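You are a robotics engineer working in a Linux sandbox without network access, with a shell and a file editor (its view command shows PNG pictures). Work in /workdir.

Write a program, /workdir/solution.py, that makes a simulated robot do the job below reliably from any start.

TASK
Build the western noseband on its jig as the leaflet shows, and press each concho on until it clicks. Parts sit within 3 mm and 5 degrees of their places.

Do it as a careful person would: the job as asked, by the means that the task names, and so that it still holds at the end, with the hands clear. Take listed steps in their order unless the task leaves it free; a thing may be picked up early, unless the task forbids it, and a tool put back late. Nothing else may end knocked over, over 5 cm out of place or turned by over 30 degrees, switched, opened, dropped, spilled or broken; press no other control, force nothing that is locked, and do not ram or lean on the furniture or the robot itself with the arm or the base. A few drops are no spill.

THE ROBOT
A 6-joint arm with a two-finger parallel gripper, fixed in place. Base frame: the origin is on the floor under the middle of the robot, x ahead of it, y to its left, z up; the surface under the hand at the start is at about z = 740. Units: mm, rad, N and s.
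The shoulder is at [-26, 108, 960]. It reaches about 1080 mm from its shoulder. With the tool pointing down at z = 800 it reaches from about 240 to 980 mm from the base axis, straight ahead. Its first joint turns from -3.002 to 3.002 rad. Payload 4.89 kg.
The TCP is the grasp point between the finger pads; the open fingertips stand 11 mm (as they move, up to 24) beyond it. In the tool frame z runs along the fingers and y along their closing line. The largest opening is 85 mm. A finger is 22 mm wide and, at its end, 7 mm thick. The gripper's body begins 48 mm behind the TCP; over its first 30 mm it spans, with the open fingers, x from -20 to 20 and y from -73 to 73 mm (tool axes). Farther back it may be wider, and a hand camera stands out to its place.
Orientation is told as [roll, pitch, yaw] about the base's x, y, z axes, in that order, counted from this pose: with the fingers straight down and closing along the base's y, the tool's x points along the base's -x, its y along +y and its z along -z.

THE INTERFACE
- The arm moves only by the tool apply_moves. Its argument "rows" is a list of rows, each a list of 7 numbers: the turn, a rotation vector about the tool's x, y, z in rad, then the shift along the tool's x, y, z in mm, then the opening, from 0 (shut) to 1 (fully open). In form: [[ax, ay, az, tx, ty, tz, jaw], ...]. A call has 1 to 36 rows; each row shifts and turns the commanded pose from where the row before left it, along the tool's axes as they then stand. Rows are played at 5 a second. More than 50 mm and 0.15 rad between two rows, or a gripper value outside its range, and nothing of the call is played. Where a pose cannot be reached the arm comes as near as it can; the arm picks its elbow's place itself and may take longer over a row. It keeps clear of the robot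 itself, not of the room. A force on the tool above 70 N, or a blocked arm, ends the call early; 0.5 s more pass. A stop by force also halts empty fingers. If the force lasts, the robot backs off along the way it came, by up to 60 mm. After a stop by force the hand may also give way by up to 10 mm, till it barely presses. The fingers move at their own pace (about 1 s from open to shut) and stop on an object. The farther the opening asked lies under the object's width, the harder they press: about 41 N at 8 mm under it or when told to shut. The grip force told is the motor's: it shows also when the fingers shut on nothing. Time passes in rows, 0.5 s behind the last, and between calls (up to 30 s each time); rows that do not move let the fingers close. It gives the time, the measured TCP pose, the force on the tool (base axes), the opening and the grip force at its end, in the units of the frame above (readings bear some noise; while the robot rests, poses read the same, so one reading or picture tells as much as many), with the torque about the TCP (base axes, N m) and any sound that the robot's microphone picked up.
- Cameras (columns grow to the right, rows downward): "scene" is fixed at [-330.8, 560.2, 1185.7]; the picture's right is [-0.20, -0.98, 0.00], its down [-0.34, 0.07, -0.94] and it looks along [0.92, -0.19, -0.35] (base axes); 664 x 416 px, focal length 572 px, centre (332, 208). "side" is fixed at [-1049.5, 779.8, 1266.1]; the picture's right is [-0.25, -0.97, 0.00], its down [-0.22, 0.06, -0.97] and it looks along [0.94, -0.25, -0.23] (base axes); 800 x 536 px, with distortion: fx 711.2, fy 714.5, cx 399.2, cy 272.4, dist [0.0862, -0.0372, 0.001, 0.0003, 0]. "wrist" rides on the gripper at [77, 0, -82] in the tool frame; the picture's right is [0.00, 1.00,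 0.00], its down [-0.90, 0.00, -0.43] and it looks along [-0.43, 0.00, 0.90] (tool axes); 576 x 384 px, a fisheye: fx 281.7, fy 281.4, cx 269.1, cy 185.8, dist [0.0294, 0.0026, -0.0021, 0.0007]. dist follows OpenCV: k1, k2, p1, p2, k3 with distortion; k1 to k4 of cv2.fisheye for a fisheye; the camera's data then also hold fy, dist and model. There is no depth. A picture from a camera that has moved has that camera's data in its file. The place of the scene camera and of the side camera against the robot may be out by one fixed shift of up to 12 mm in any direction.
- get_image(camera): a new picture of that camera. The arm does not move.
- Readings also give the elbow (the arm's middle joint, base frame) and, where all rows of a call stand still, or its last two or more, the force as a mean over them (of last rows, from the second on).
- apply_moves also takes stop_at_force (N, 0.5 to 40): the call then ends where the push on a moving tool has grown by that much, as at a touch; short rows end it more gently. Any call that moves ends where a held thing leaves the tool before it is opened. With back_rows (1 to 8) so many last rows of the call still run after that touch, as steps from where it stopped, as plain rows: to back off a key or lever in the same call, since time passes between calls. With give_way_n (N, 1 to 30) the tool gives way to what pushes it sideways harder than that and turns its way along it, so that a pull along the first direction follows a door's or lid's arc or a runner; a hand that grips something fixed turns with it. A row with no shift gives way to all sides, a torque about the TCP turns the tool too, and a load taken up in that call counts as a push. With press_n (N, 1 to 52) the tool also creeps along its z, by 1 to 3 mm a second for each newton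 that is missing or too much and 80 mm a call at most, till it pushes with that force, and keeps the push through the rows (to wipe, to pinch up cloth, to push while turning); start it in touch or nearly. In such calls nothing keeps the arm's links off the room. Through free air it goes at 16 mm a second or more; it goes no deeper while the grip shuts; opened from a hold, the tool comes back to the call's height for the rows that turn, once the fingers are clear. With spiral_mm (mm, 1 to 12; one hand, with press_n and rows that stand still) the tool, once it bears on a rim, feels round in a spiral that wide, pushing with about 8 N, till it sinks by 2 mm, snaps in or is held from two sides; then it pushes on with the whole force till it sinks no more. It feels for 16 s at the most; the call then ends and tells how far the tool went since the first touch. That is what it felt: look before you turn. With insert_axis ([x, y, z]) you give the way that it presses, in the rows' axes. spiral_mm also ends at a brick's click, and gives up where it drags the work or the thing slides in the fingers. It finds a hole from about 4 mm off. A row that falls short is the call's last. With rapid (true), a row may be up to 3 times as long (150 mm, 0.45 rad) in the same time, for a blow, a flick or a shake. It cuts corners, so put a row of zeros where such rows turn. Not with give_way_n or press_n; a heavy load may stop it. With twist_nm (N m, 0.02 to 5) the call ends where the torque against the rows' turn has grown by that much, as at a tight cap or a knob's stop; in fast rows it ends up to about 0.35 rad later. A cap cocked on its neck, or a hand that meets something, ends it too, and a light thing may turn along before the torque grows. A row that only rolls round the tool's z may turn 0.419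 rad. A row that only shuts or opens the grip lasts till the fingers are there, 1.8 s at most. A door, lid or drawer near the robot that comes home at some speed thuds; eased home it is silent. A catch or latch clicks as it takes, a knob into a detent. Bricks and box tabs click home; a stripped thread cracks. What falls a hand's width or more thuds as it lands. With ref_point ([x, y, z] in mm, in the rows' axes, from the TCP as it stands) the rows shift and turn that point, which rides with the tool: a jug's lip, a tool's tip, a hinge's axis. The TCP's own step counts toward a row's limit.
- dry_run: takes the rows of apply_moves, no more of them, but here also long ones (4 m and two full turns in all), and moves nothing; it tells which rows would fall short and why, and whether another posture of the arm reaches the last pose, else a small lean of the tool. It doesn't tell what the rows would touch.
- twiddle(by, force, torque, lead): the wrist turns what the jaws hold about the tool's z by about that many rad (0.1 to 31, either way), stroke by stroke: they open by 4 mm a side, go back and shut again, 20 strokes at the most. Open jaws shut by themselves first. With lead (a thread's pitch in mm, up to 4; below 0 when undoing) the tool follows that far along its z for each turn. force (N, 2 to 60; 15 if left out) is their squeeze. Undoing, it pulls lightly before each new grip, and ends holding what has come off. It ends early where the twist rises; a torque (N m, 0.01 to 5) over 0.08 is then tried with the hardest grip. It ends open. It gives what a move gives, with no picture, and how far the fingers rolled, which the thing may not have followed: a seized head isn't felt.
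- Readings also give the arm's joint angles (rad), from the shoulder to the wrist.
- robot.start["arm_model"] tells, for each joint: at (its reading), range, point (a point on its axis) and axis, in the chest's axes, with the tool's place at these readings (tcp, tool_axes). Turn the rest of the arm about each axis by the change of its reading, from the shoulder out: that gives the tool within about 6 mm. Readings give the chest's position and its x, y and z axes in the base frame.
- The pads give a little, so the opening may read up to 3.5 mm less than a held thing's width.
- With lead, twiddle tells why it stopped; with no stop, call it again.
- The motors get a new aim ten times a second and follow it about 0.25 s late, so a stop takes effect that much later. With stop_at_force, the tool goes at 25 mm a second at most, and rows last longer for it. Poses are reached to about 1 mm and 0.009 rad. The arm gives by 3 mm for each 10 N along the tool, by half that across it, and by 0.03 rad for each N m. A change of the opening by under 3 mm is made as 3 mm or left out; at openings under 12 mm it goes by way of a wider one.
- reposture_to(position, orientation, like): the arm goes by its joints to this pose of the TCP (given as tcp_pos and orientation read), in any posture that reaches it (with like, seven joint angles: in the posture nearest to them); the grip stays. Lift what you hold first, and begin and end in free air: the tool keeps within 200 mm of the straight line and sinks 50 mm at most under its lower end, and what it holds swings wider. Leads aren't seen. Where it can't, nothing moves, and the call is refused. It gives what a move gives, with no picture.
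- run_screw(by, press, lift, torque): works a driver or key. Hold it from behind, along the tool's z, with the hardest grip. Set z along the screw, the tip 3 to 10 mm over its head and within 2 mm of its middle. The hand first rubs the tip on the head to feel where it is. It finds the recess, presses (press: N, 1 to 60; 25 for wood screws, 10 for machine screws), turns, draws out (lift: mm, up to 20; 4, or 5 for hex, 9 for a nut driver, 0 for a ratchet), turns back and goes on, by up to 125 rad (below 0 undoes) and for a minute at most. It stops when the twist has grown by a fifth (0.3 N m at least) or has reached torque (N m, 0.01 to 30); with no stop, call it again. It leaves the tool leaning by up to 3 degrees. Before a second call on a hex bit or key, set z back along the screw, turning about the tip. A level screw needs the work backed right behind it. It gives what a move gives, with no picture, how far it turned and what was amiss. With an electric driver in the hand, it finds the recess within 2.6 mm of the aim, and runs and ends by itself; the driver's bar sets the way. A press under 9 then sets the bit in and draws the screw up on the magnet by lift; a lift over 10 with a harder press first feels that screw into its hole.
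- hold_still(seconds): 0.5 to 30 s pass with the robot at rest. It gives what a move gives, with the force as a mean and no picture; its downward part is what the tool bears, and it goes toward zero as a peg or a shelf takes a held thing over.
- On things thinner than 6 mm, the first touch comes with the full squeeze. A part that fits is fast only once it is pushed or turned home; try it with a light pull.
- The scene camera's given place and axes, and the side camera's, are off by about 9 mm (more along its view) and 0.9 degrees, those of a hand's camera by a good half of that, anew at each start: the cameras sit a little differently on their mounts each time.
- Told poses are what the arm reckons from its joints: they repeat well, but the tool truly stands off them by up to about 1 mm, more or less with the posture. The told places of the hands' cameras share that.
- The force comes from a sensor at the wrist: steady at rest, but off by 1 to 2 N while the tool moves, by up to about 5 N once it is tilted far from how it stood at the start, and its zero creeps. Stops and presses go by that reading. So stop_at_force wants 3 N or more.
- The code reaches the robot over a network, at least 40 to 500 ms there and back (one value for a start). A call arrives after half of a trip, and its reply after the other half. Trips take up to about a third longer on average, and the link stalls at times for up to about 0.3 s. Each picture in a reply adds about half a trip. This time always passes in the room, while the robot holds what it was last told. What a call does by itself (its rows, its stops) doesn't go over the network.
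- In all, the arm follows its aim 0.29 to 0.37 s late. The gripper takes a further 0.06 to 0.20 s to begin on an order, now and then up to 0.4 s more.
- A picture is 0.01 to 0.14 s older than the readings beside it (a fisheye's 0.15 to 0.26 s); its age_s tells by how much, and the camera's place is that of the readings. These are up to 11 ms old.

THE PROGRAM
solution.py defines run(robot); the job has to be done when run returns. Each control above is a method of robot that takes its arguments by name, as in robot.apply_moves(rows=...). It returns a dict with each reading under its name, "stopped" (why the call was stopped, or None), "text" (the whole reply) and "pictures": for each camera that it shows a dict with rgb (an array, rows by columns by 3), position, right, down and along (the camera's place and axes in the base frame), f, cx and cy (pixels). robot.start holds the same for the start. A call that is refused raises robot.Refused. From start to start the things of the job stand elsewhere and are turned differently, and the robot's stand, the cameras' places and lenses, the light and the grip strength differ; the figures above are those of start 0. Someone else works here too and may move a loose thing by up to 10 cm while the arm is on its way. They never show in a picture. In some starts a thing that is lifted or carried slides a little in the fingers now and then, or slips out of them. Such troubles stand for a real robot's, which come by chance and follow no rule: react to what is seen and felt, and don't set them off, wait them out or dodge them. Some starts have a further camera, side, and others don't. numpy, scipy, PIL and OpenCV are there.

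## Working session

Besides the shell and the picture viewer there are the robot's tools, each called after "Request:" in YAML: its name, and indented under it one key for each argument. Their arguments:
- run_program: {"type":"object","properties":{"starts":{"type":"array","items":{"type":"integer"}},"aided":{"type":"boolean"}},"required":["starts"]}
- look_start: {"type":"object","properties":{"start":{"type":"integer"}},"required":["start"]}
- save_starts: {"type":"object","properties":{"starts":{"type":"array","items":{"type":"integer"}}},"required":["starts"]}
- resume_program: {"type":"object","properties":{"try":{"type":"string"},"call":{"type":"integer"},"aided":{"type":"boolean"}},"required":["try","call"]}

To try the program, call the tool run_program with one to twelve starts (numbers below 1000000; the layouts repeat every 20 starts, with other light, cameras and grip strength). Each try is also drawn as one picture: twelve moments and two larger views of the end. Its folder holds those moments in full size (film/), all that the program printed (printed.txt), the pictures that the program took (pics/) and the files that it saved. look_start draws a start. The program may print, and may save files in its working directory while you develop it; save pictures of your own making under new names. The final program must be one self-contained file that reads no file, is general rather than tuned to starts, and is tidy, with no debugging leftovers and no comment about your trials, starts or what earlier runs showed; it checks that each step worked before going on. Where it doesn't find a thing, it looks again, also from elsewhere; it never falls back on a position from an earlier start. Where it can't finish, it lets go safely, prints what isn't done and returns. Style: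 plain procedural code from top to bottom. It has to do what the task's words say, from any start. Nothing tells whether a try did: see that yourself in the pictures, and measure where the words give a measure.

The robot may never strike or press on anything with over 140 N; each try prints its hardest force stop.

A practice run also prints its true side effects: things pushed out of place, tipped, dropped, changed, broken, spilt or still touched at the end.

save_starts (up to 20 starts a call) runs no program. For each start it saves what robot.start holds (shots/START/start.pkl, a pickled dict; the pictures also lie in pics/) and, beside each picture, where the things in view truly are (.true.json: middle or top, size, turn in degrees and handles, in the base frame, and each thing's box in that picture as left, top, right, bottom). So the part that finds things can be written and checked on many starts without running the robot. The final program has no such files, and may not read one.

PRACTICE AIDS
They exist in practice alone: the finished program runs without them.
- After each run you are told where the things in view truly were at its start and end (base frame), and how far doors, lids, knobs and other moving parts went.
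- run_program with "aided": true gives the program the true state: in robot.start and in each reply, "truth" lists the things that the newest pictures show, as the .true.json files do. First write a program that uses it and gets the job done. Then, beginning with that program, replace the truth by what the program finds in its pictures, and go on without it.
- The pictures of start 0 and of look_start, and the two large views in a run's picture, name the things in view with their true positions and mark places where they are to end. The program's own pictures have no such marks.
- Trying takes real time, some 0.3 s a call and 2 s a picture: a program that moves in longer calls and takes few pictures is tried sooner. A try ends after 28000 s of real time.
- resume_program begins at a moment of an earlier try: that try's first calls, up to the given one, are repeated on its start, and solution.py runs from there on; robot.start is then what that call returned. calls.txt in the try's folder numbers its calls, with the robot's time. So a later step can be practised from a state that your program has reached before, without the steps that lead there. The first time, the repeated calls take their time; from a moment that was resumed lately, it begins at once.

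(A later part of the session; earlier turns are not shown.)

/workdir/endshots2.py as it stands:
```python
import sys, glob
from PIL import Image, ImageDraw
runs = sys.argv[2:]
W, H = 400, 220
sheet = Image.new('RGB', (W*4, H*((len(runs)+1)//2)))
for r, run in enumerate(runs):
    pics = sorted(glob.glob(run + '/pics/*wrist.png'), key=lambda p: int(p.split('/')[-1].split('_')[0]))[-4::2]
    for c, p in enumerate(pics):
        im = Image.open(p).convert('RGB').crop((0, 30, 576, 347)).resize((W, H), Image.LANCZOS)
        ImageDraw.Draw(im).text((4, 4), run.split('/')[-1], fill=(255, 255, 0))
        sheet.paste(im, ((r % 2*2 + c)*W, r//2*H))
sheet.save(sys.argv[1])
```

View /workdir/v/out.png

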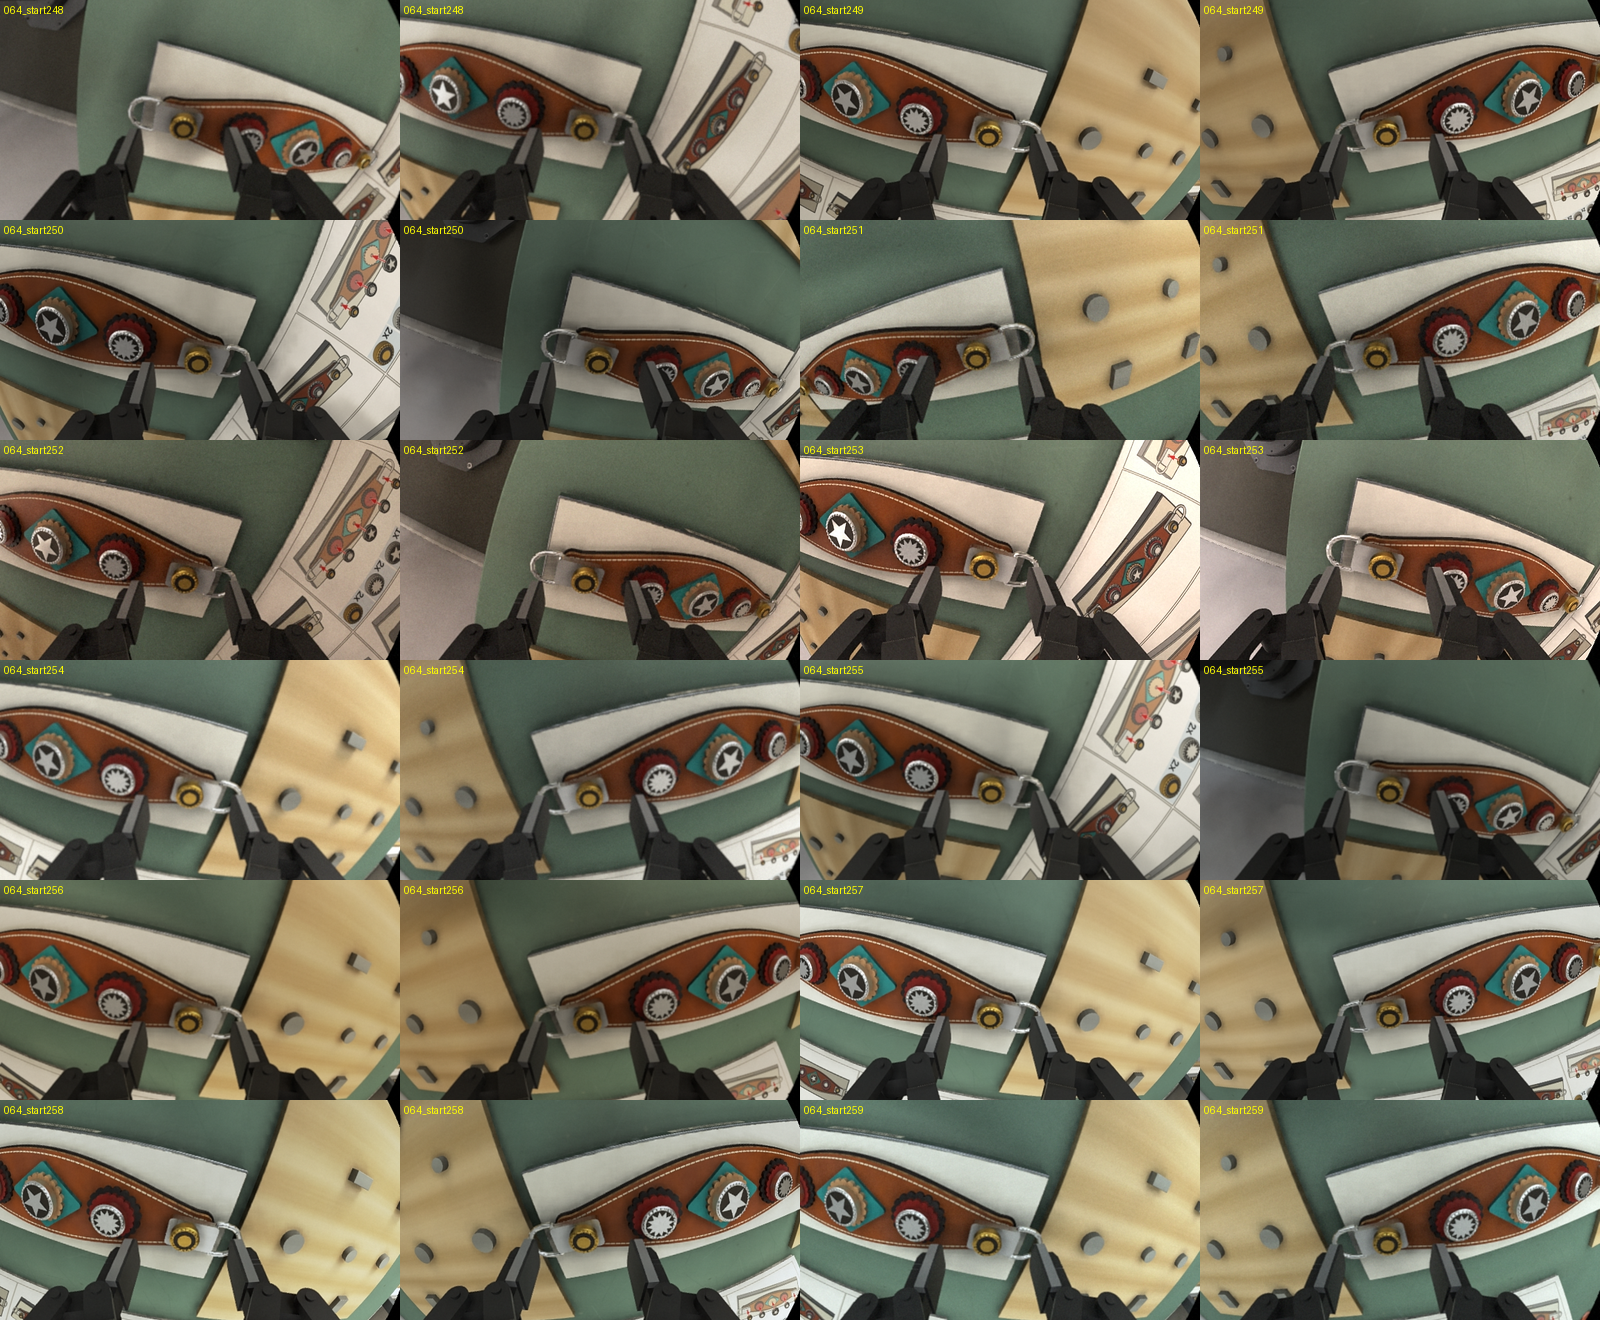

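Request:
run_program:
  starts: [260,261,262,263,264,265,266,267]

```text
start 260: the program ran to its end; ended at 994 s after 578 calls; force stops 0; side effects: none; picture: runs/065_start260/film.png
truly, at the start (base frame, mm): noseband jig middle [621.0, 322.0, 750.0], turned 21.0 degrees; rivet post middle [294.0, 460.0, 750.0], turned -148.0 degrees; rivet post middle [443.0, 462.0, 759.0], turned 118.0 degrees; rivet post middle [284.0, 610.0, 759.0], turned 47.0 degrees; rivet post middle [375.0, 397.0, 759.0], turned 37.0 degrees; rivet post middle [426.0, 426.0, 759.0], turned -33.0 degrees; black backing strap middle [483.0, 660.0, 760.0], turned -45.0 degrees; tan stitched strap middle [908.0, 212.0, 760.0], turned -42.0 degrees; turquoise diamond middle [850.0, 148.0, 759.0], turned -42.0 degrees; black rosette middle [357.0, 664.0, 759.0], turned -45.0 degrees; black rosette middle [778.0, 214.0, 759.0], turned -42.0 degrees; red rosette middle [422.0, 599.0, 759.0], turned -45.0 degrees; red rosette middle [923.0, 83.0, 759.0], turned -42.0 degrees; natural rosette middle [487.0, 534.0, 759.0], turned -45.0 degrees; dee clip middle [330.0, 580.0, 761.0], turned -45.0 degrees; dee clip middle [408.0, 503.0, 761.0], turned -45.0 degrees
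truly, at the end (base frame, mm): noseband jig middle [621.0, 322.0, 750.0], turned 21.0 degrees; rivet post middle [565.0, 301.0, 767.0], turned -180.0 degrees; rivet post middle [677.0, 344.0, 767.0], turned 90.0 degrees; rivet post middle [517.0, 283.0, 767.0], turned 9.0 degrees; rivet post middle [622.0, 322.0, 767.0], turned 15.0 degrees; rivet post middle [726.0, 362.0, 767.0], turned -54.0 degrees; black backing strap middle [621.0, 322.0, 762.0], turned 21.0 degrees; tan stitched strap middle [622.0, 323.0, 765.0], turned 21.0 degrees; turquoise diamond middle [622.0, 322.0, 768.0], turned 21.0 degrees; black rosette middle [677.0, 344.0, 768.0], turned -78.0 degrees; black rosette middle [565.0, 301.0, 768.0], turned -19.0 degrees; red rosette middle [677.0, 344.0, 771.0], turned -98.0 degrees; red rosette middle [565.0, 301.0, 771.0], turned -19.0 degrees; natural rosette middle [622.0, 323.0, 771.0], turned -78.0 degrees; dee clip middle [740.0, 369.0, 770.0], turned 22.0 degrees; dee clip middle [502.0, 277.0, 770.0], turned -159.0 degrees
The noseband is complete.

start 261: the program ran to its end; ended at 954 s after 587 calls; force stops 0; side effects: none; picture: runs/065_start261/film.png
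truly, at the start (base frame, mm): noseband jig middle [605.0, 562.0, 750.0], turned -45.0 degrees; rivet post middle [201.0, 691.0, 750.0], turned 1.0 degrees; rivet post middle [245.0, 786.0, 759.0], turned -67.0 degrees; rivet post middle [311.0, 693.0, 759.0], turned -60.0 degrees; rivet post middle [332.0, 611.0, 759.0], turned -108.0 degrees; rivet post middle [380.0, 615.0, 759.0], turned -180.0 degrees; black backing strap middle [448.0, 837.0, 760.0], turned -45.0 degrees; tan stitched strap middle [888.0, 367.0, 760.0], turned -48.0 degrees; turquoise diamond middle [824.0, 310.0, 759.0], turned -48.0 degrees; black rosette middle [322.0, 841.0, 759.0], turned -45.0 degrees; black rosette middle [759.0, 383.0, 759.0], turned -48.0 degrees; red rosette middle [387.0, 776.0, 759.0], turned -45.0 degrees; red rosette middle [889.0, 237.0, 759.0], turned -48.0 degrees; natural rosette middle [452.0, 711.0, 759.0], turned -45.0 degrees; dee clip middle [295.0, 757.0, 761.0], turned -45.0 degrees; dee clip middle [373.0, 679.0, 761.0], turned -45.0 degrees
truly, at the end (base frame, mm): noseband jig middle [605.0, 562.0, 750.0], turned -45.0 degrees; rivet post middle [526.0, 642.0, 767.0], turned -22.0 degrees; rivet post middle [562.0, 604.0, 767.0], turned -93.0 degrees; rivet post middle [605.0, 563.0, 767.0], turned -82.0 degrees; rivet post middle [648.0, 520.0, 767.0], turned -132.0 degrees; rivet post middle [684.0, 483.0, 767.0], turned 156.0 degrees; black backing strap middle [606.0, 562.0, 762.0], turned -45.0 degrees; tan stitched strap middle [605.0, 562.0, 765.0], turned -45.0 degrees; turquoise diamond middle [605.0, 563.0, 768.0], turned -45.0 degrees; black rosette middle [648.0, 520.0, 768.0], turned -144.0 degrees; black rosette middle [563.0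, 605.0, 768.0], turned 73.0 degrees; red rosette middle [562.0, 605.0, 771.0], turned 15.0 degrees; red rosette middle [648.0, 520.0, 771.0], turned -125.0 degrees; natural rosette middle [605.0, 563.0, 771.0], turned 36.0 degrees; dee clip middle [694.0, 472.0, 770.0], turned -46.0 degrees; dee clip middle [515.0, 653.0, 770.0], turned 134.0 degrees
The noseband is complete.

start 262: the program ran to its end; ended at 1066 s after 611 calls; force stops 0; side effects: none; picture: runs/065_start262/film.png
truly, at the start (base frame, mm): noseband jig middle [593.0, 501.0, 750.0], turned 36.0 degrees; rivet post middle [244.0, 640.0, 745.0], turned 148.0 degrees; rivet post middle [224.0, 726.0, 759.0], turned 28.0 degrees; rivet post middle [331.0, 560.0, 750.0], turned 18.0 degrees; rivet post middle [317.0, 649.0, 759.0], turned -172.0 degrees; rivet post middle [289.0, 701.0, 759.0], turned -147.0 degrees; black backing strap middle [448.0, 837.0, 760.0], turned -45.0 degrees; tan stitched strap middle [854.0, 405.0, 760.0], turned -44.0 degrees; turquoise diamond middle [794.0, 343.0, 759.0], turned -44.0 degrees; black rosette middle [322.0, 841.0, 759.0], turned -45.0 degrees; black rosette middle [724.0, 412.0, 759.0], turned -44.0 degrees; red rosette middle [387.0, 776.0, 759.0], turned -45.0 degrees; red rosette middle [865.0, 275.0, 759.0], turned -44.0 degrees; natural rosette middle [452.0, 711.0, 759.0], turned -45.0 degrees; dee clip middle [295.0, 757.0, 761.0], turned -45.0 degrees; dee clip middle [373.0, 679.0, 761.0], turned -45.0 degrees
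truly, at the end (base frame, mm): noseband jig middle [593.0, 501.0, 750.0], turned 36.0 degrees; rivet post middle [544.0, 466.0, 767.0], turned -2.0 degrees; rivet post middle [503.0, 435.0, 767.0], turned -5.0 degrees; rivet post middle [684.0, 567.0, 767.0], turned -10.0 degrees; rivet post middle [642.0, 536.0, 767.0], turned 161.0 degrees; rivet post middle [593.0, 501.0, 767.0], turned -175.0 degrees; black backing strap middle [593.0, 501.0, 762.0], turned 36.0 degrees; tan stitched strap middle [593.0, 501.0, 765.0], turned 36.0 degrees; turquoise diamond middle [593.0, 501.0, 768.0], turned 35.0 degrees; black rosette middle [642.0, 536.0, 768.0], turned -63.0 degrees; black rosette middle [544.0, 466.0, 768.0], turned -45.0 degrees; red rosette middle [642.0, 536.0, 771.0], turned -63.0 degrees; red rosette middle [544.0, 466.0, 771.0], turned -45.0 degrees; natural rosette middle [593.0, 501.0, 771.0], turned -63.0 degrees; dee clip middle [696.0, 575.0, 770.0], turned 35.0 degrees; dee clip middle [491.0, 426.0, 770.0], turned -144.0 degrees
The noseband is complete.

start 263: the program ran to its end; ended at 1325 s after 637 calls; force stops 0; side effects: none; picture: runs/065_start263/film.png
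truly, at the start (base frame, mm): noseband jig middle [668.0, 351.0, 750.0], turned -115.0 degrees; rivet post middle [322.0, 500.0, 750.0], turned -70.0 degrees; rivet post middle [367.0, 443.0, 745.0], turned -72.0 degrees; rivet post middle [272.0, 605.0, 759.0], turned -113.0 degrees; rivet post middle [470.0, 468.0, 759.0], turned 143.0 degrees; rivet post middle [412.0, 496.0, 759.0], turned -80.0 degrees; black backing strap middle [518.0, 695.0, 760.0], turned -45.0 degrees; tan stitched strap middle [950.0, 264.0, 760.0], turned -45.0 degrees; turquoise diamond middle [889.0, 203.0, 759.0], turned -45.0 degrees; black rosette middle [392.0, 699.0, 759.0], turned -45.0 degrees; black rosette middle [820.0, 272.0, 759.0], turned -45.0 degrees; red rosette middle [458.0, 634.0, 759.0], turned -45.0 degrees; red rosette middle [958.0, 134.0, 759.0], turned -45.0 degrees; natural rosette middle [523.0, 569.0, 759.0], turned -45.0 degrees; dee clip middle [366.0, 616.0, 761.0], turned -45.0 degrees; dee clip middle [443.0, 538.0, 761.0], turned -45.0 degrees
truly, at the end (base frame, mm): noseband jig middle [668.0, 351.0, 750.0], turned -115.0 degrees; rivet post middle [694.0, 405.0, 767.0], turned -103.0 degrees; rivet post middle [668.0, 351.0, 767.0], turned -105.0 degrees; rivet post middle [716.0, 453.0, 767.0], turned -149.0 degrees; rivet post middle [621.0, 249.0, 767.0], turned 121.0 degrees; rivet post middle [643.0, 297.0, 767.0], turned -104.0 degrees; black backing strap middle [668.0, 351.0, 762.0], turned -115.0 degrees; tan stitched strap middle [669.0, 351.0, 765.0], turned -115.0 degrees; turquoise diamond middle [669.0, 351.0, 768.0], turned -115.0 degrees; black rosette middle [643.0, 297.0, 768.0], turned -34.0 degrees; black rosette middle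 [693.0, 406.0, 768.0], turned -17.0 degrees; red rosette middle [694.0, 406.0, 771.0], turned -54.0 degrees; red rosette middle [643.0, 297.0, 771.0], turned 7.0 degrees; natural rosette middle [668.0, 351.0, 771.0], turned -35.0 degrees; dee clip middle [614.0, 235.0, 770.0], turned -116.0 degrees; dee clip middle [722.0, 466.0, 770.0], turned 64.0 degrees
black rosette: the part slipped out of the fingers
The noseband is complete.

start 264: the program ran to its end; ended at 1188 s after 634 calls; force stops 0; side effects: none; picture: runs/065_start264/film.png
truly, at the start (base frame, mm): noseband jig middle [596.0, 383.0, 750.0], turned 51.0 degrees; rivet post middle [154.0, 589.0, 745.0], turned 78.0 degrees; rivet post middle [361.0, 515.0, 759.0], turned 33.0 degrees; rivet post middle [248.0, 498.0, 745.0], turned 77.0 degrees; rivet post middle [211.0, 672.0, 759.0], turned -140.0 degrees; rivet post middle [279.0, 593.0, 759.0], turned -164.0 degrees; black backing strap middle [412.0, 730.0, 760.0], turned -45.0 degrees; tan stitched strap middle [840.0, 274.0, 760.0], turned -45.0 degrees; turquoise diamond middle [779.0, 214.0, 759.0], turned -45.0 degrees; black rosette middle [286.0, 735.0, 759.0], turned -45.0 degrees; black rosette middle [710.0, 283.0, 759.0], turned -45.0 degrees; red rosette middle [351.0, 670.0, 759.0], turned -45.0 degrees; red rosette middle [849.0, 144.0, 759.0], turned -45.0 degrees; natural rosette middle [416.0, 605.0, 759.0], turned -45.0 degrees; dee clip middle [260.0, 651.0, 761.0], turned -45.0 degrees; dee clip middle [337.0, 573.0, 761.0], turned -45.0 degrees
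truly, at the end (base frame, mm): noseband jig middle [596.0, 383.0, 750.0], turned 51.0 degrees; rivet post middle [527.0, 295.0, 767.0], turned 98.0 degrees; rivet post middle [667.0, 470.0, 767.0], turned 11.0 degrees; rivet post middle [634.0, 430.0, 767.0], turned 103.0 degrees; rivet post middle [559.0, 336.0, 767.0], turned 176.0 degrees; rivet post middle [596.0, 383.0, 767.0], turned 162.0 degrees; black backing strap middle [596.0, 383.0, 762.0], turned -129.0 degrees; tan stitched strap middle [597.0, 383.0, 765.0], turned -129.0 degrees; turquoise diamond middle [597.0, 383.0, 768.0], turned -129.0 degrees; black rosette middle [634.0, 429.0, 768.0], turned -68.0 degrees; black rosette middle [559.0, 336.0, 768.0], turned -30.0 degrees; red rosette middle [559.0, 336.0, 771.0], turned -47.0 degrees; red rosette middle [634.0, 430.0, 771.0], turned 12.0 degrees; natural rosette middle [597.0, 383.0, 771.0], turned -50.0 degrees; dee clip middle [676.0, 482.0, 770.0], turned 52.0 degrees; dee clip middle [517.0, 283.0, 770.0], turned -129.0 degrees
The noseband is complete.

start 265: the program ran to its end; ended at 1193 s after 615 calls; force stops 0; side effects: none; picture: runs/065_start265/film.png
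truly, at the start (base frame, mm): noseband jig middle [640.0, 456.0, 750.0], turned -45.0 degrees; rivet post middle [227.0, 598.0, 752.0], turned 176.0 degrees; rivet post middle [327.0, 497.0, 750.0], turned -166.0 degrees; rivet post middle [304.0, 542.0, 759.0], turned 74.0 degrees; rivet post middle [441.0, 512.0, 759.0], turned -86.0 degrees; rivet post middle [266.0, 669.0, 759.0], turned -100.0 degrees; black backing strap middle [483.0, 730.0, 760.0], turned -45.0 degrees; tan stitched strap middle [917.0, 276.0, 760.0], turned -46.0 degrees; turquoise diamond middle [855.0, 217.0, 759.0], turned -46.0 degrees; black rosette middle [357.0, 735.0, 759.0], turned -45.0 degrees; black rosette middle [787.0, 288.0, 759.0], turned -46.0 degrees; red rosette middle [422.0, 670.0, 759.0], turned -45.0 degrees; red rosette middle [923.0, 146.0, 759.0], turned -46.0 degrees; natural rosette middle [487.0, 605.0, 759.0], turned -45.0 degrees; dee clip middle [330.0, 651.0, 761.0], turned -45.0 degrees; dee clip middle [408.0, 573.0, 761.0], turned -45.0 degrees
truly, at the end (base frame, mm): noseband jig middle [640.0, 456.0, 750.0], turned -45.0 degrees; rivet post middle [561.0, 536.0, 767.0], turned 88.0 degrees; rivet post middle [683.0, 413.0, 767.0], turned 167.0 degrees; rivet post middle [641.0, 456.0, 767.0], turned 47.0 degrees; rivet post middle [719.0, 377.0, 767.0], turned -110.0 degrees; rivet post middle [598.0, 498.0, 767.0], turned -130.0 degrees; black backing strap middle [640.0, 457.0, 762.0], turned -45.0 degrees; tan stitched strap middle [640.0, 456.0, 765.0], turned -45.0 degrees; turquoise diamond middle [641.0, 456.0, 768.0], turned 136.0 degrees; black rosette middle [683.0, 414.0, 768.0], turned -144.0 degrees; black rosette middle [598.0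, 498.0, 768.0], turned -127.0 degrees; red rosette middle [683.0, 413.0, 771.0], turned -163.0 degrees; red rosette middle [598.0, 499.0, 771.0], turned -104.0 degrees; natural rosette middle [641.0, 456.0, 771.0], turned -125.0 degrees; dee clip middle [550.0, 547.0, 770.0], turned 136.0 degrees; dee clip middle [730.0, 367.0, 770.0], turned -45.0 degrees
The noseband is complete.

start 266: the program ran to its end; ended at 1016 s after 616 calls; force stops 0; side effects: none; picture: runs/065_start266/film.png
truly, at the start (base frame, mm): noseband jig middle [605.0, 491.0, 750.0], turned -45.0 degrees; rivet post middle [210.0, 675.0, 759.0], turned -45.0 degrees; rivet post middle [355.0, 511.0, 759.0], turned -8.0 degrees; rivet post middle [202.0, 611.0, 745.0], turned 76.0 degrees; rivet post middle [267.0, 606.0, 759.0], turned 133.0 degrees; rivet post middle [231.0, 708.0, 759.0], turned 32.0 degrees; black backing strap middle [448.0, 766.0, 760.0], turned -45.0 degrees; tan stitched strap middle [870.0, 304.0, 760.0], turned -44.0 degrees; turquoise diamond middle [810.0, 243.0, 759.0], turned -44.0 degrees; black rosette middle [322.0, 770.0, 759.0], turned -45.0 degrees; black rosette middle [740.0, 312.0, 759.0], turned -44.0 degrees; red rosette middle [387.0, 705.0, 759.0], turned -45.0 degrees; red rosette middle [880.0, 174.0, 759.0], turned -44.0 degrees; natural rosette middle [452.0, 640.0, 759.0], turned -45.0 degrees; dee clip middle [295.0, 686.0, 761.0], turned -45.0 degrees; dee clip middle [373.0, 609.0, 761.0], turned -45.0 degrees
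truly, at the end (base frame, mm): noseband jig middle [605.0, 491.0, 750.0], turned -45.0 degrees; rivet post middle [525.0, 571.0, 767.0], turned -72.0 degrees; rivet post middle [685.0, 412.0, 767.0], turned -34.0 degrees; rivet post middle [606.0, 491.0, 767.0], turned 102.0 degrees; rivet post middle [648.0, 449.0, 767.0], turned 101.0 degrees; rivet post middle [563.0, 534.0, 767.0], turned 3.0 degrees; black backing strap middle [605.0, 492.0, 762.0], turned -45.0 degrees; tan stitched strap middle [605.0, 492.0, 765.0], turned -45.0 degrees; turquoise diamond middle [605.0, 491.0, 768.0], turned 135.0 degrees; black rosette middle [648.0, 448.0, 768.0], turned -163.0 degrees; black rosette middle [562.0, 534.0, 768.0], turned 56.0 degrees; red rosette middle [648.0, 449.0, 771.0], turned -144.0 degrees; red rosette middle [562.0, 534.0, 771.0], turned 96.0 degrees; natural rosette middle [605.0, 491.0, 771.0], turned -143.0 degrees; dee clip middle [695.0, 402.0, 770.0], turned -45.0 degrees; dee clip middle [515.0, 582.0, 770.0], turned 136.0 degrees
The noseband is complete.

start 267: the program ran to its end; ended at 1493 s after 796 calls; force stops 0; side effects: none; picture: runs/065_start267/film.png
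truly, at the start (base frame, mm): noseband jig middle [675.0, 421.0, 750.0], turned -45.0 degrees; rivet post middle [376.0, 433.0, 745.0], turned -46.0 degrees; rivet post middle [288.0, 535.0, 750.0], turned 57.0 degrees; rivet post middle [451.0, 458.0, 759.0], turned 45.0 degrees; rivet post middle [236.0, 578.0, 745.0], turned 78.0 degrees; rivet post middle [320.0, 561.0, 759.0], turned -176.0 degrees; black backing strap middle [518.0, 695.0, 760.0], turned -45.0 degrees; tan stitched strap middle [950.0, 264.0, 760.0], turned -45.0 degrees; turquoise diamond middle [889.0, 203.0, 759.0], turned -45.0 degrees; black rosette middle [392.0, 699.0, 759.0], turned -45.0 degrees; black rosette middle [820.0, 272.0, 759.0], turned -45.0 degrees; red rosette middle [458.0, 634.0, 759.0], turned -45.0 degrees; red rosette middle [958.0, 134.0, 759.0], turned -45.0 degrees; natural rosette middle [523.0, 569.0, 759.0], turned -45.0 degrees; dee clip middle [366.0, 616.0, 761.0], turned -45.0 degrees; dee clip middle [443.0, 538.0, 761.0], turned -45.0 degrees
truly, at the end (base frame, mm): noseband jig middle [675.0, 421.0, 750.0], turned -45.0 degrees; rivet post middle [676.0, 420.0, 767.0], turned -172.0 degrees; rivet post middle [597.0, 500.0, 767.0], turned 34.0 degrees; rivet post middle [718.0, 378.0, 767.0], turned 25.0 degrees; rivet post middle [755.0, 341.0, 767.0], turned 121.0 degrees; rivet post middle [634.0, 463.0, 767.0], turned 169.0 degrees; black backing strap middle [675.0, 421.0, 762.0], turned -45.0 degrees; tan stitched strap middle [676.0, 421.0, 765.0], turned -45.0 degrees; turquoise diamond middle [676.0, 420.0, 768.0], turned 134.0 degrees; black rosette middle [718.0, 378.0, 768.0], turned -144.0 degrees; black rosette middle [634.0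, 463.0, 768.0], turned -127.0 degrees; red rosette middle [633.0, 463.0, 771.0], turned -146.0 degrees; red rosette middle [718.0, 378.0, 771.0], turned -84.0 degrees; natural rosette middle [676.0, 420.0, 771.0], turned -145.0 degrees; dee clip middle [585.0, 511.0, 770.0], turned 135.0 degrees; dee clip middle [766.0, 330.0, 770.0], turned -45.0 degrees
post: the part slipped out of the fingers
post: the part slipped out of the fingers
post: the part slipped out of the fingers
The noseband is complete.
```

```bash
cd /workdir; python3 endshots2.py v/out.png runs/065_start*; cmp solution.py v/final_064.py && echo same; cat runs/064_start*/printed.txt runs/065_start*/printed.txt | sed 's/^[a-z ]*: //' | sort | uniq -c; grep -l slipped runs/06[45]_start*/printed.txt | wc -l; grep -nE "open\(|pickle|note\(|truth|start[0-9]|import " solution.py; grep -n "#" solution.py
```

```text
same
     20 The noseband is complete.
      3 something is in the way of the fingers
      3 the fingers missed the part
     16 the part slipped out of the fingers
8
6:from collections import namedtuple
7:from types import SimpleNamespace
9:import cv2
10:import numpy as np
11:from scipy.interpolate import CubicSpline
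12:from scipy.ndimage import label, map_coordinates
13:from scipy.optimize import least_squares
14:from scipy.signal import fftconvolve
15:from scipy.spatial.transform import Rotation
24:# The leaflet's steps: the part, its place along the jig and the height of its underside over the jig's top.
42:# ---------------------------------------------------------------- geometry
108:# ---------------------------------------------------------------- shapes of the parts
244:# ---------------------------------------------------------------- the arm
358:# ---------------------------------------------------------------- the hand camera
360:# Log ratios of red and of blue to green, after white balance.
453:        # Where brass blurs into white, the mixture has the colour of wood.
719:# ---------------------------------------------------------------- finding the jig and the parts
722:# The yaw, counted from straight away from the base, at which the wrist stays high when the hand lies low.
724:# The share of a part's edges that has to show: more where other things look like it, less where its edges are faint.
727:# The place along the jig that the tool points at, the tool's turn and pitch in degrees, and its distance.
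1124:# ---------------------------------------------------------------- picking and placing
1126:# Other ways to try when a grip is blocked: a turn for a round part, a shift along the part for the rest.
1128:# From this distance on, the arm can hardly point straight down.
1487:# ---------------------------------------------------------------- the job
```

View /workdir/v/out.png

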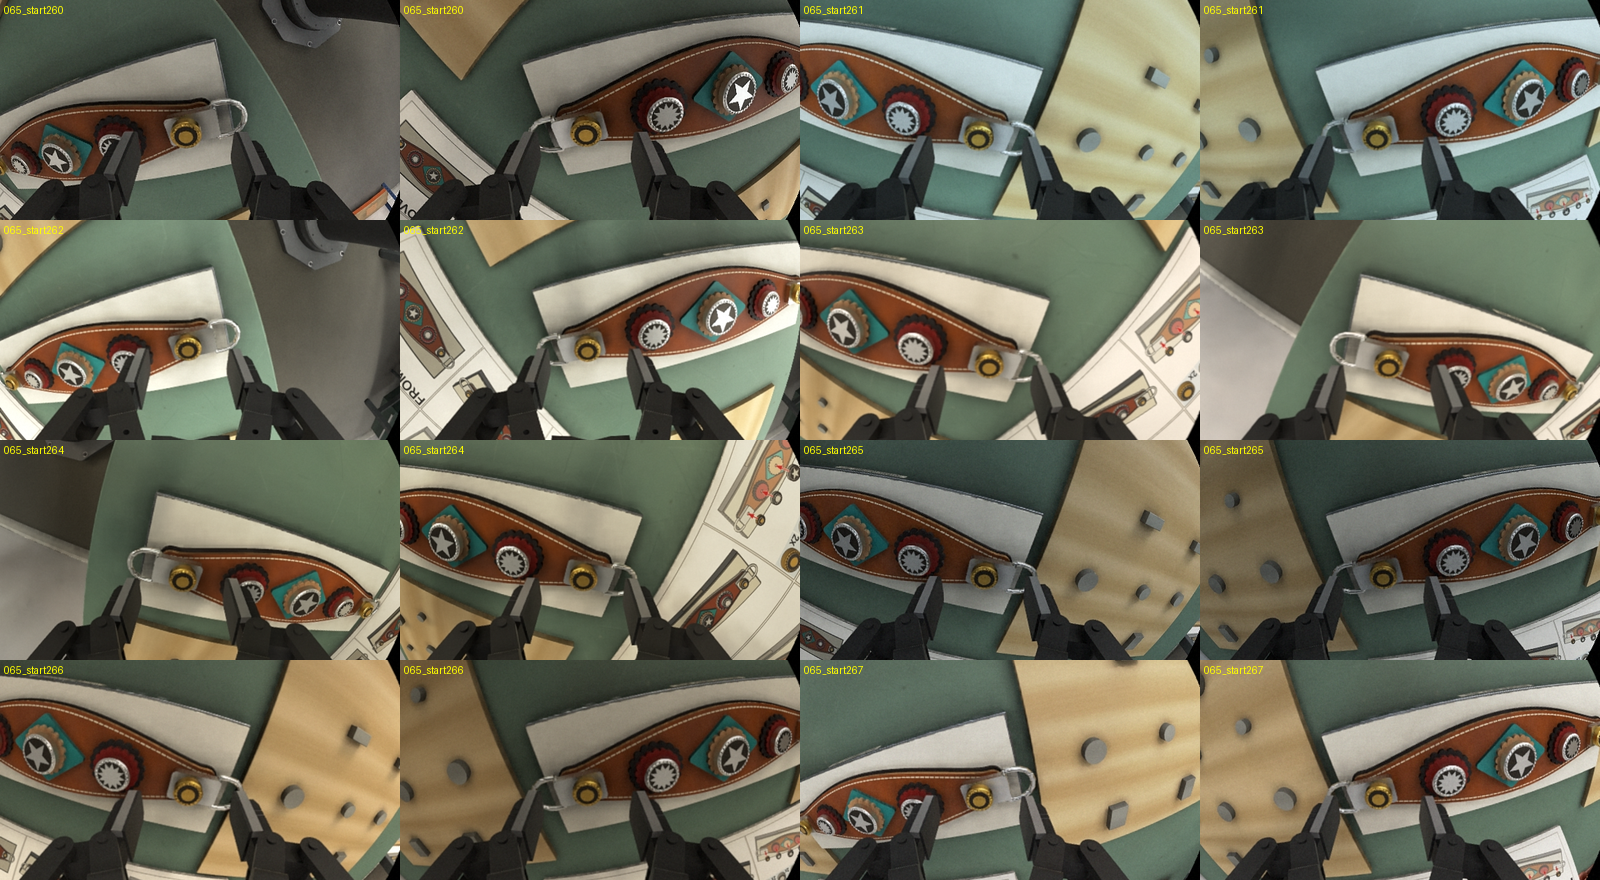

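```bash
cd /workdir && cmp solution.py v/final_064.py && echo "identical to tested version" && python3 -m py_compile solution.py && echo compiles && wc -l solution.py && (grep -nE "open\(|pickle|truth|imwrite|\.save\(" solution.py || echo "no file access or truth use")
```

```text
identical to tested version
compiles
1681 solution.py
no file access or truth use
```

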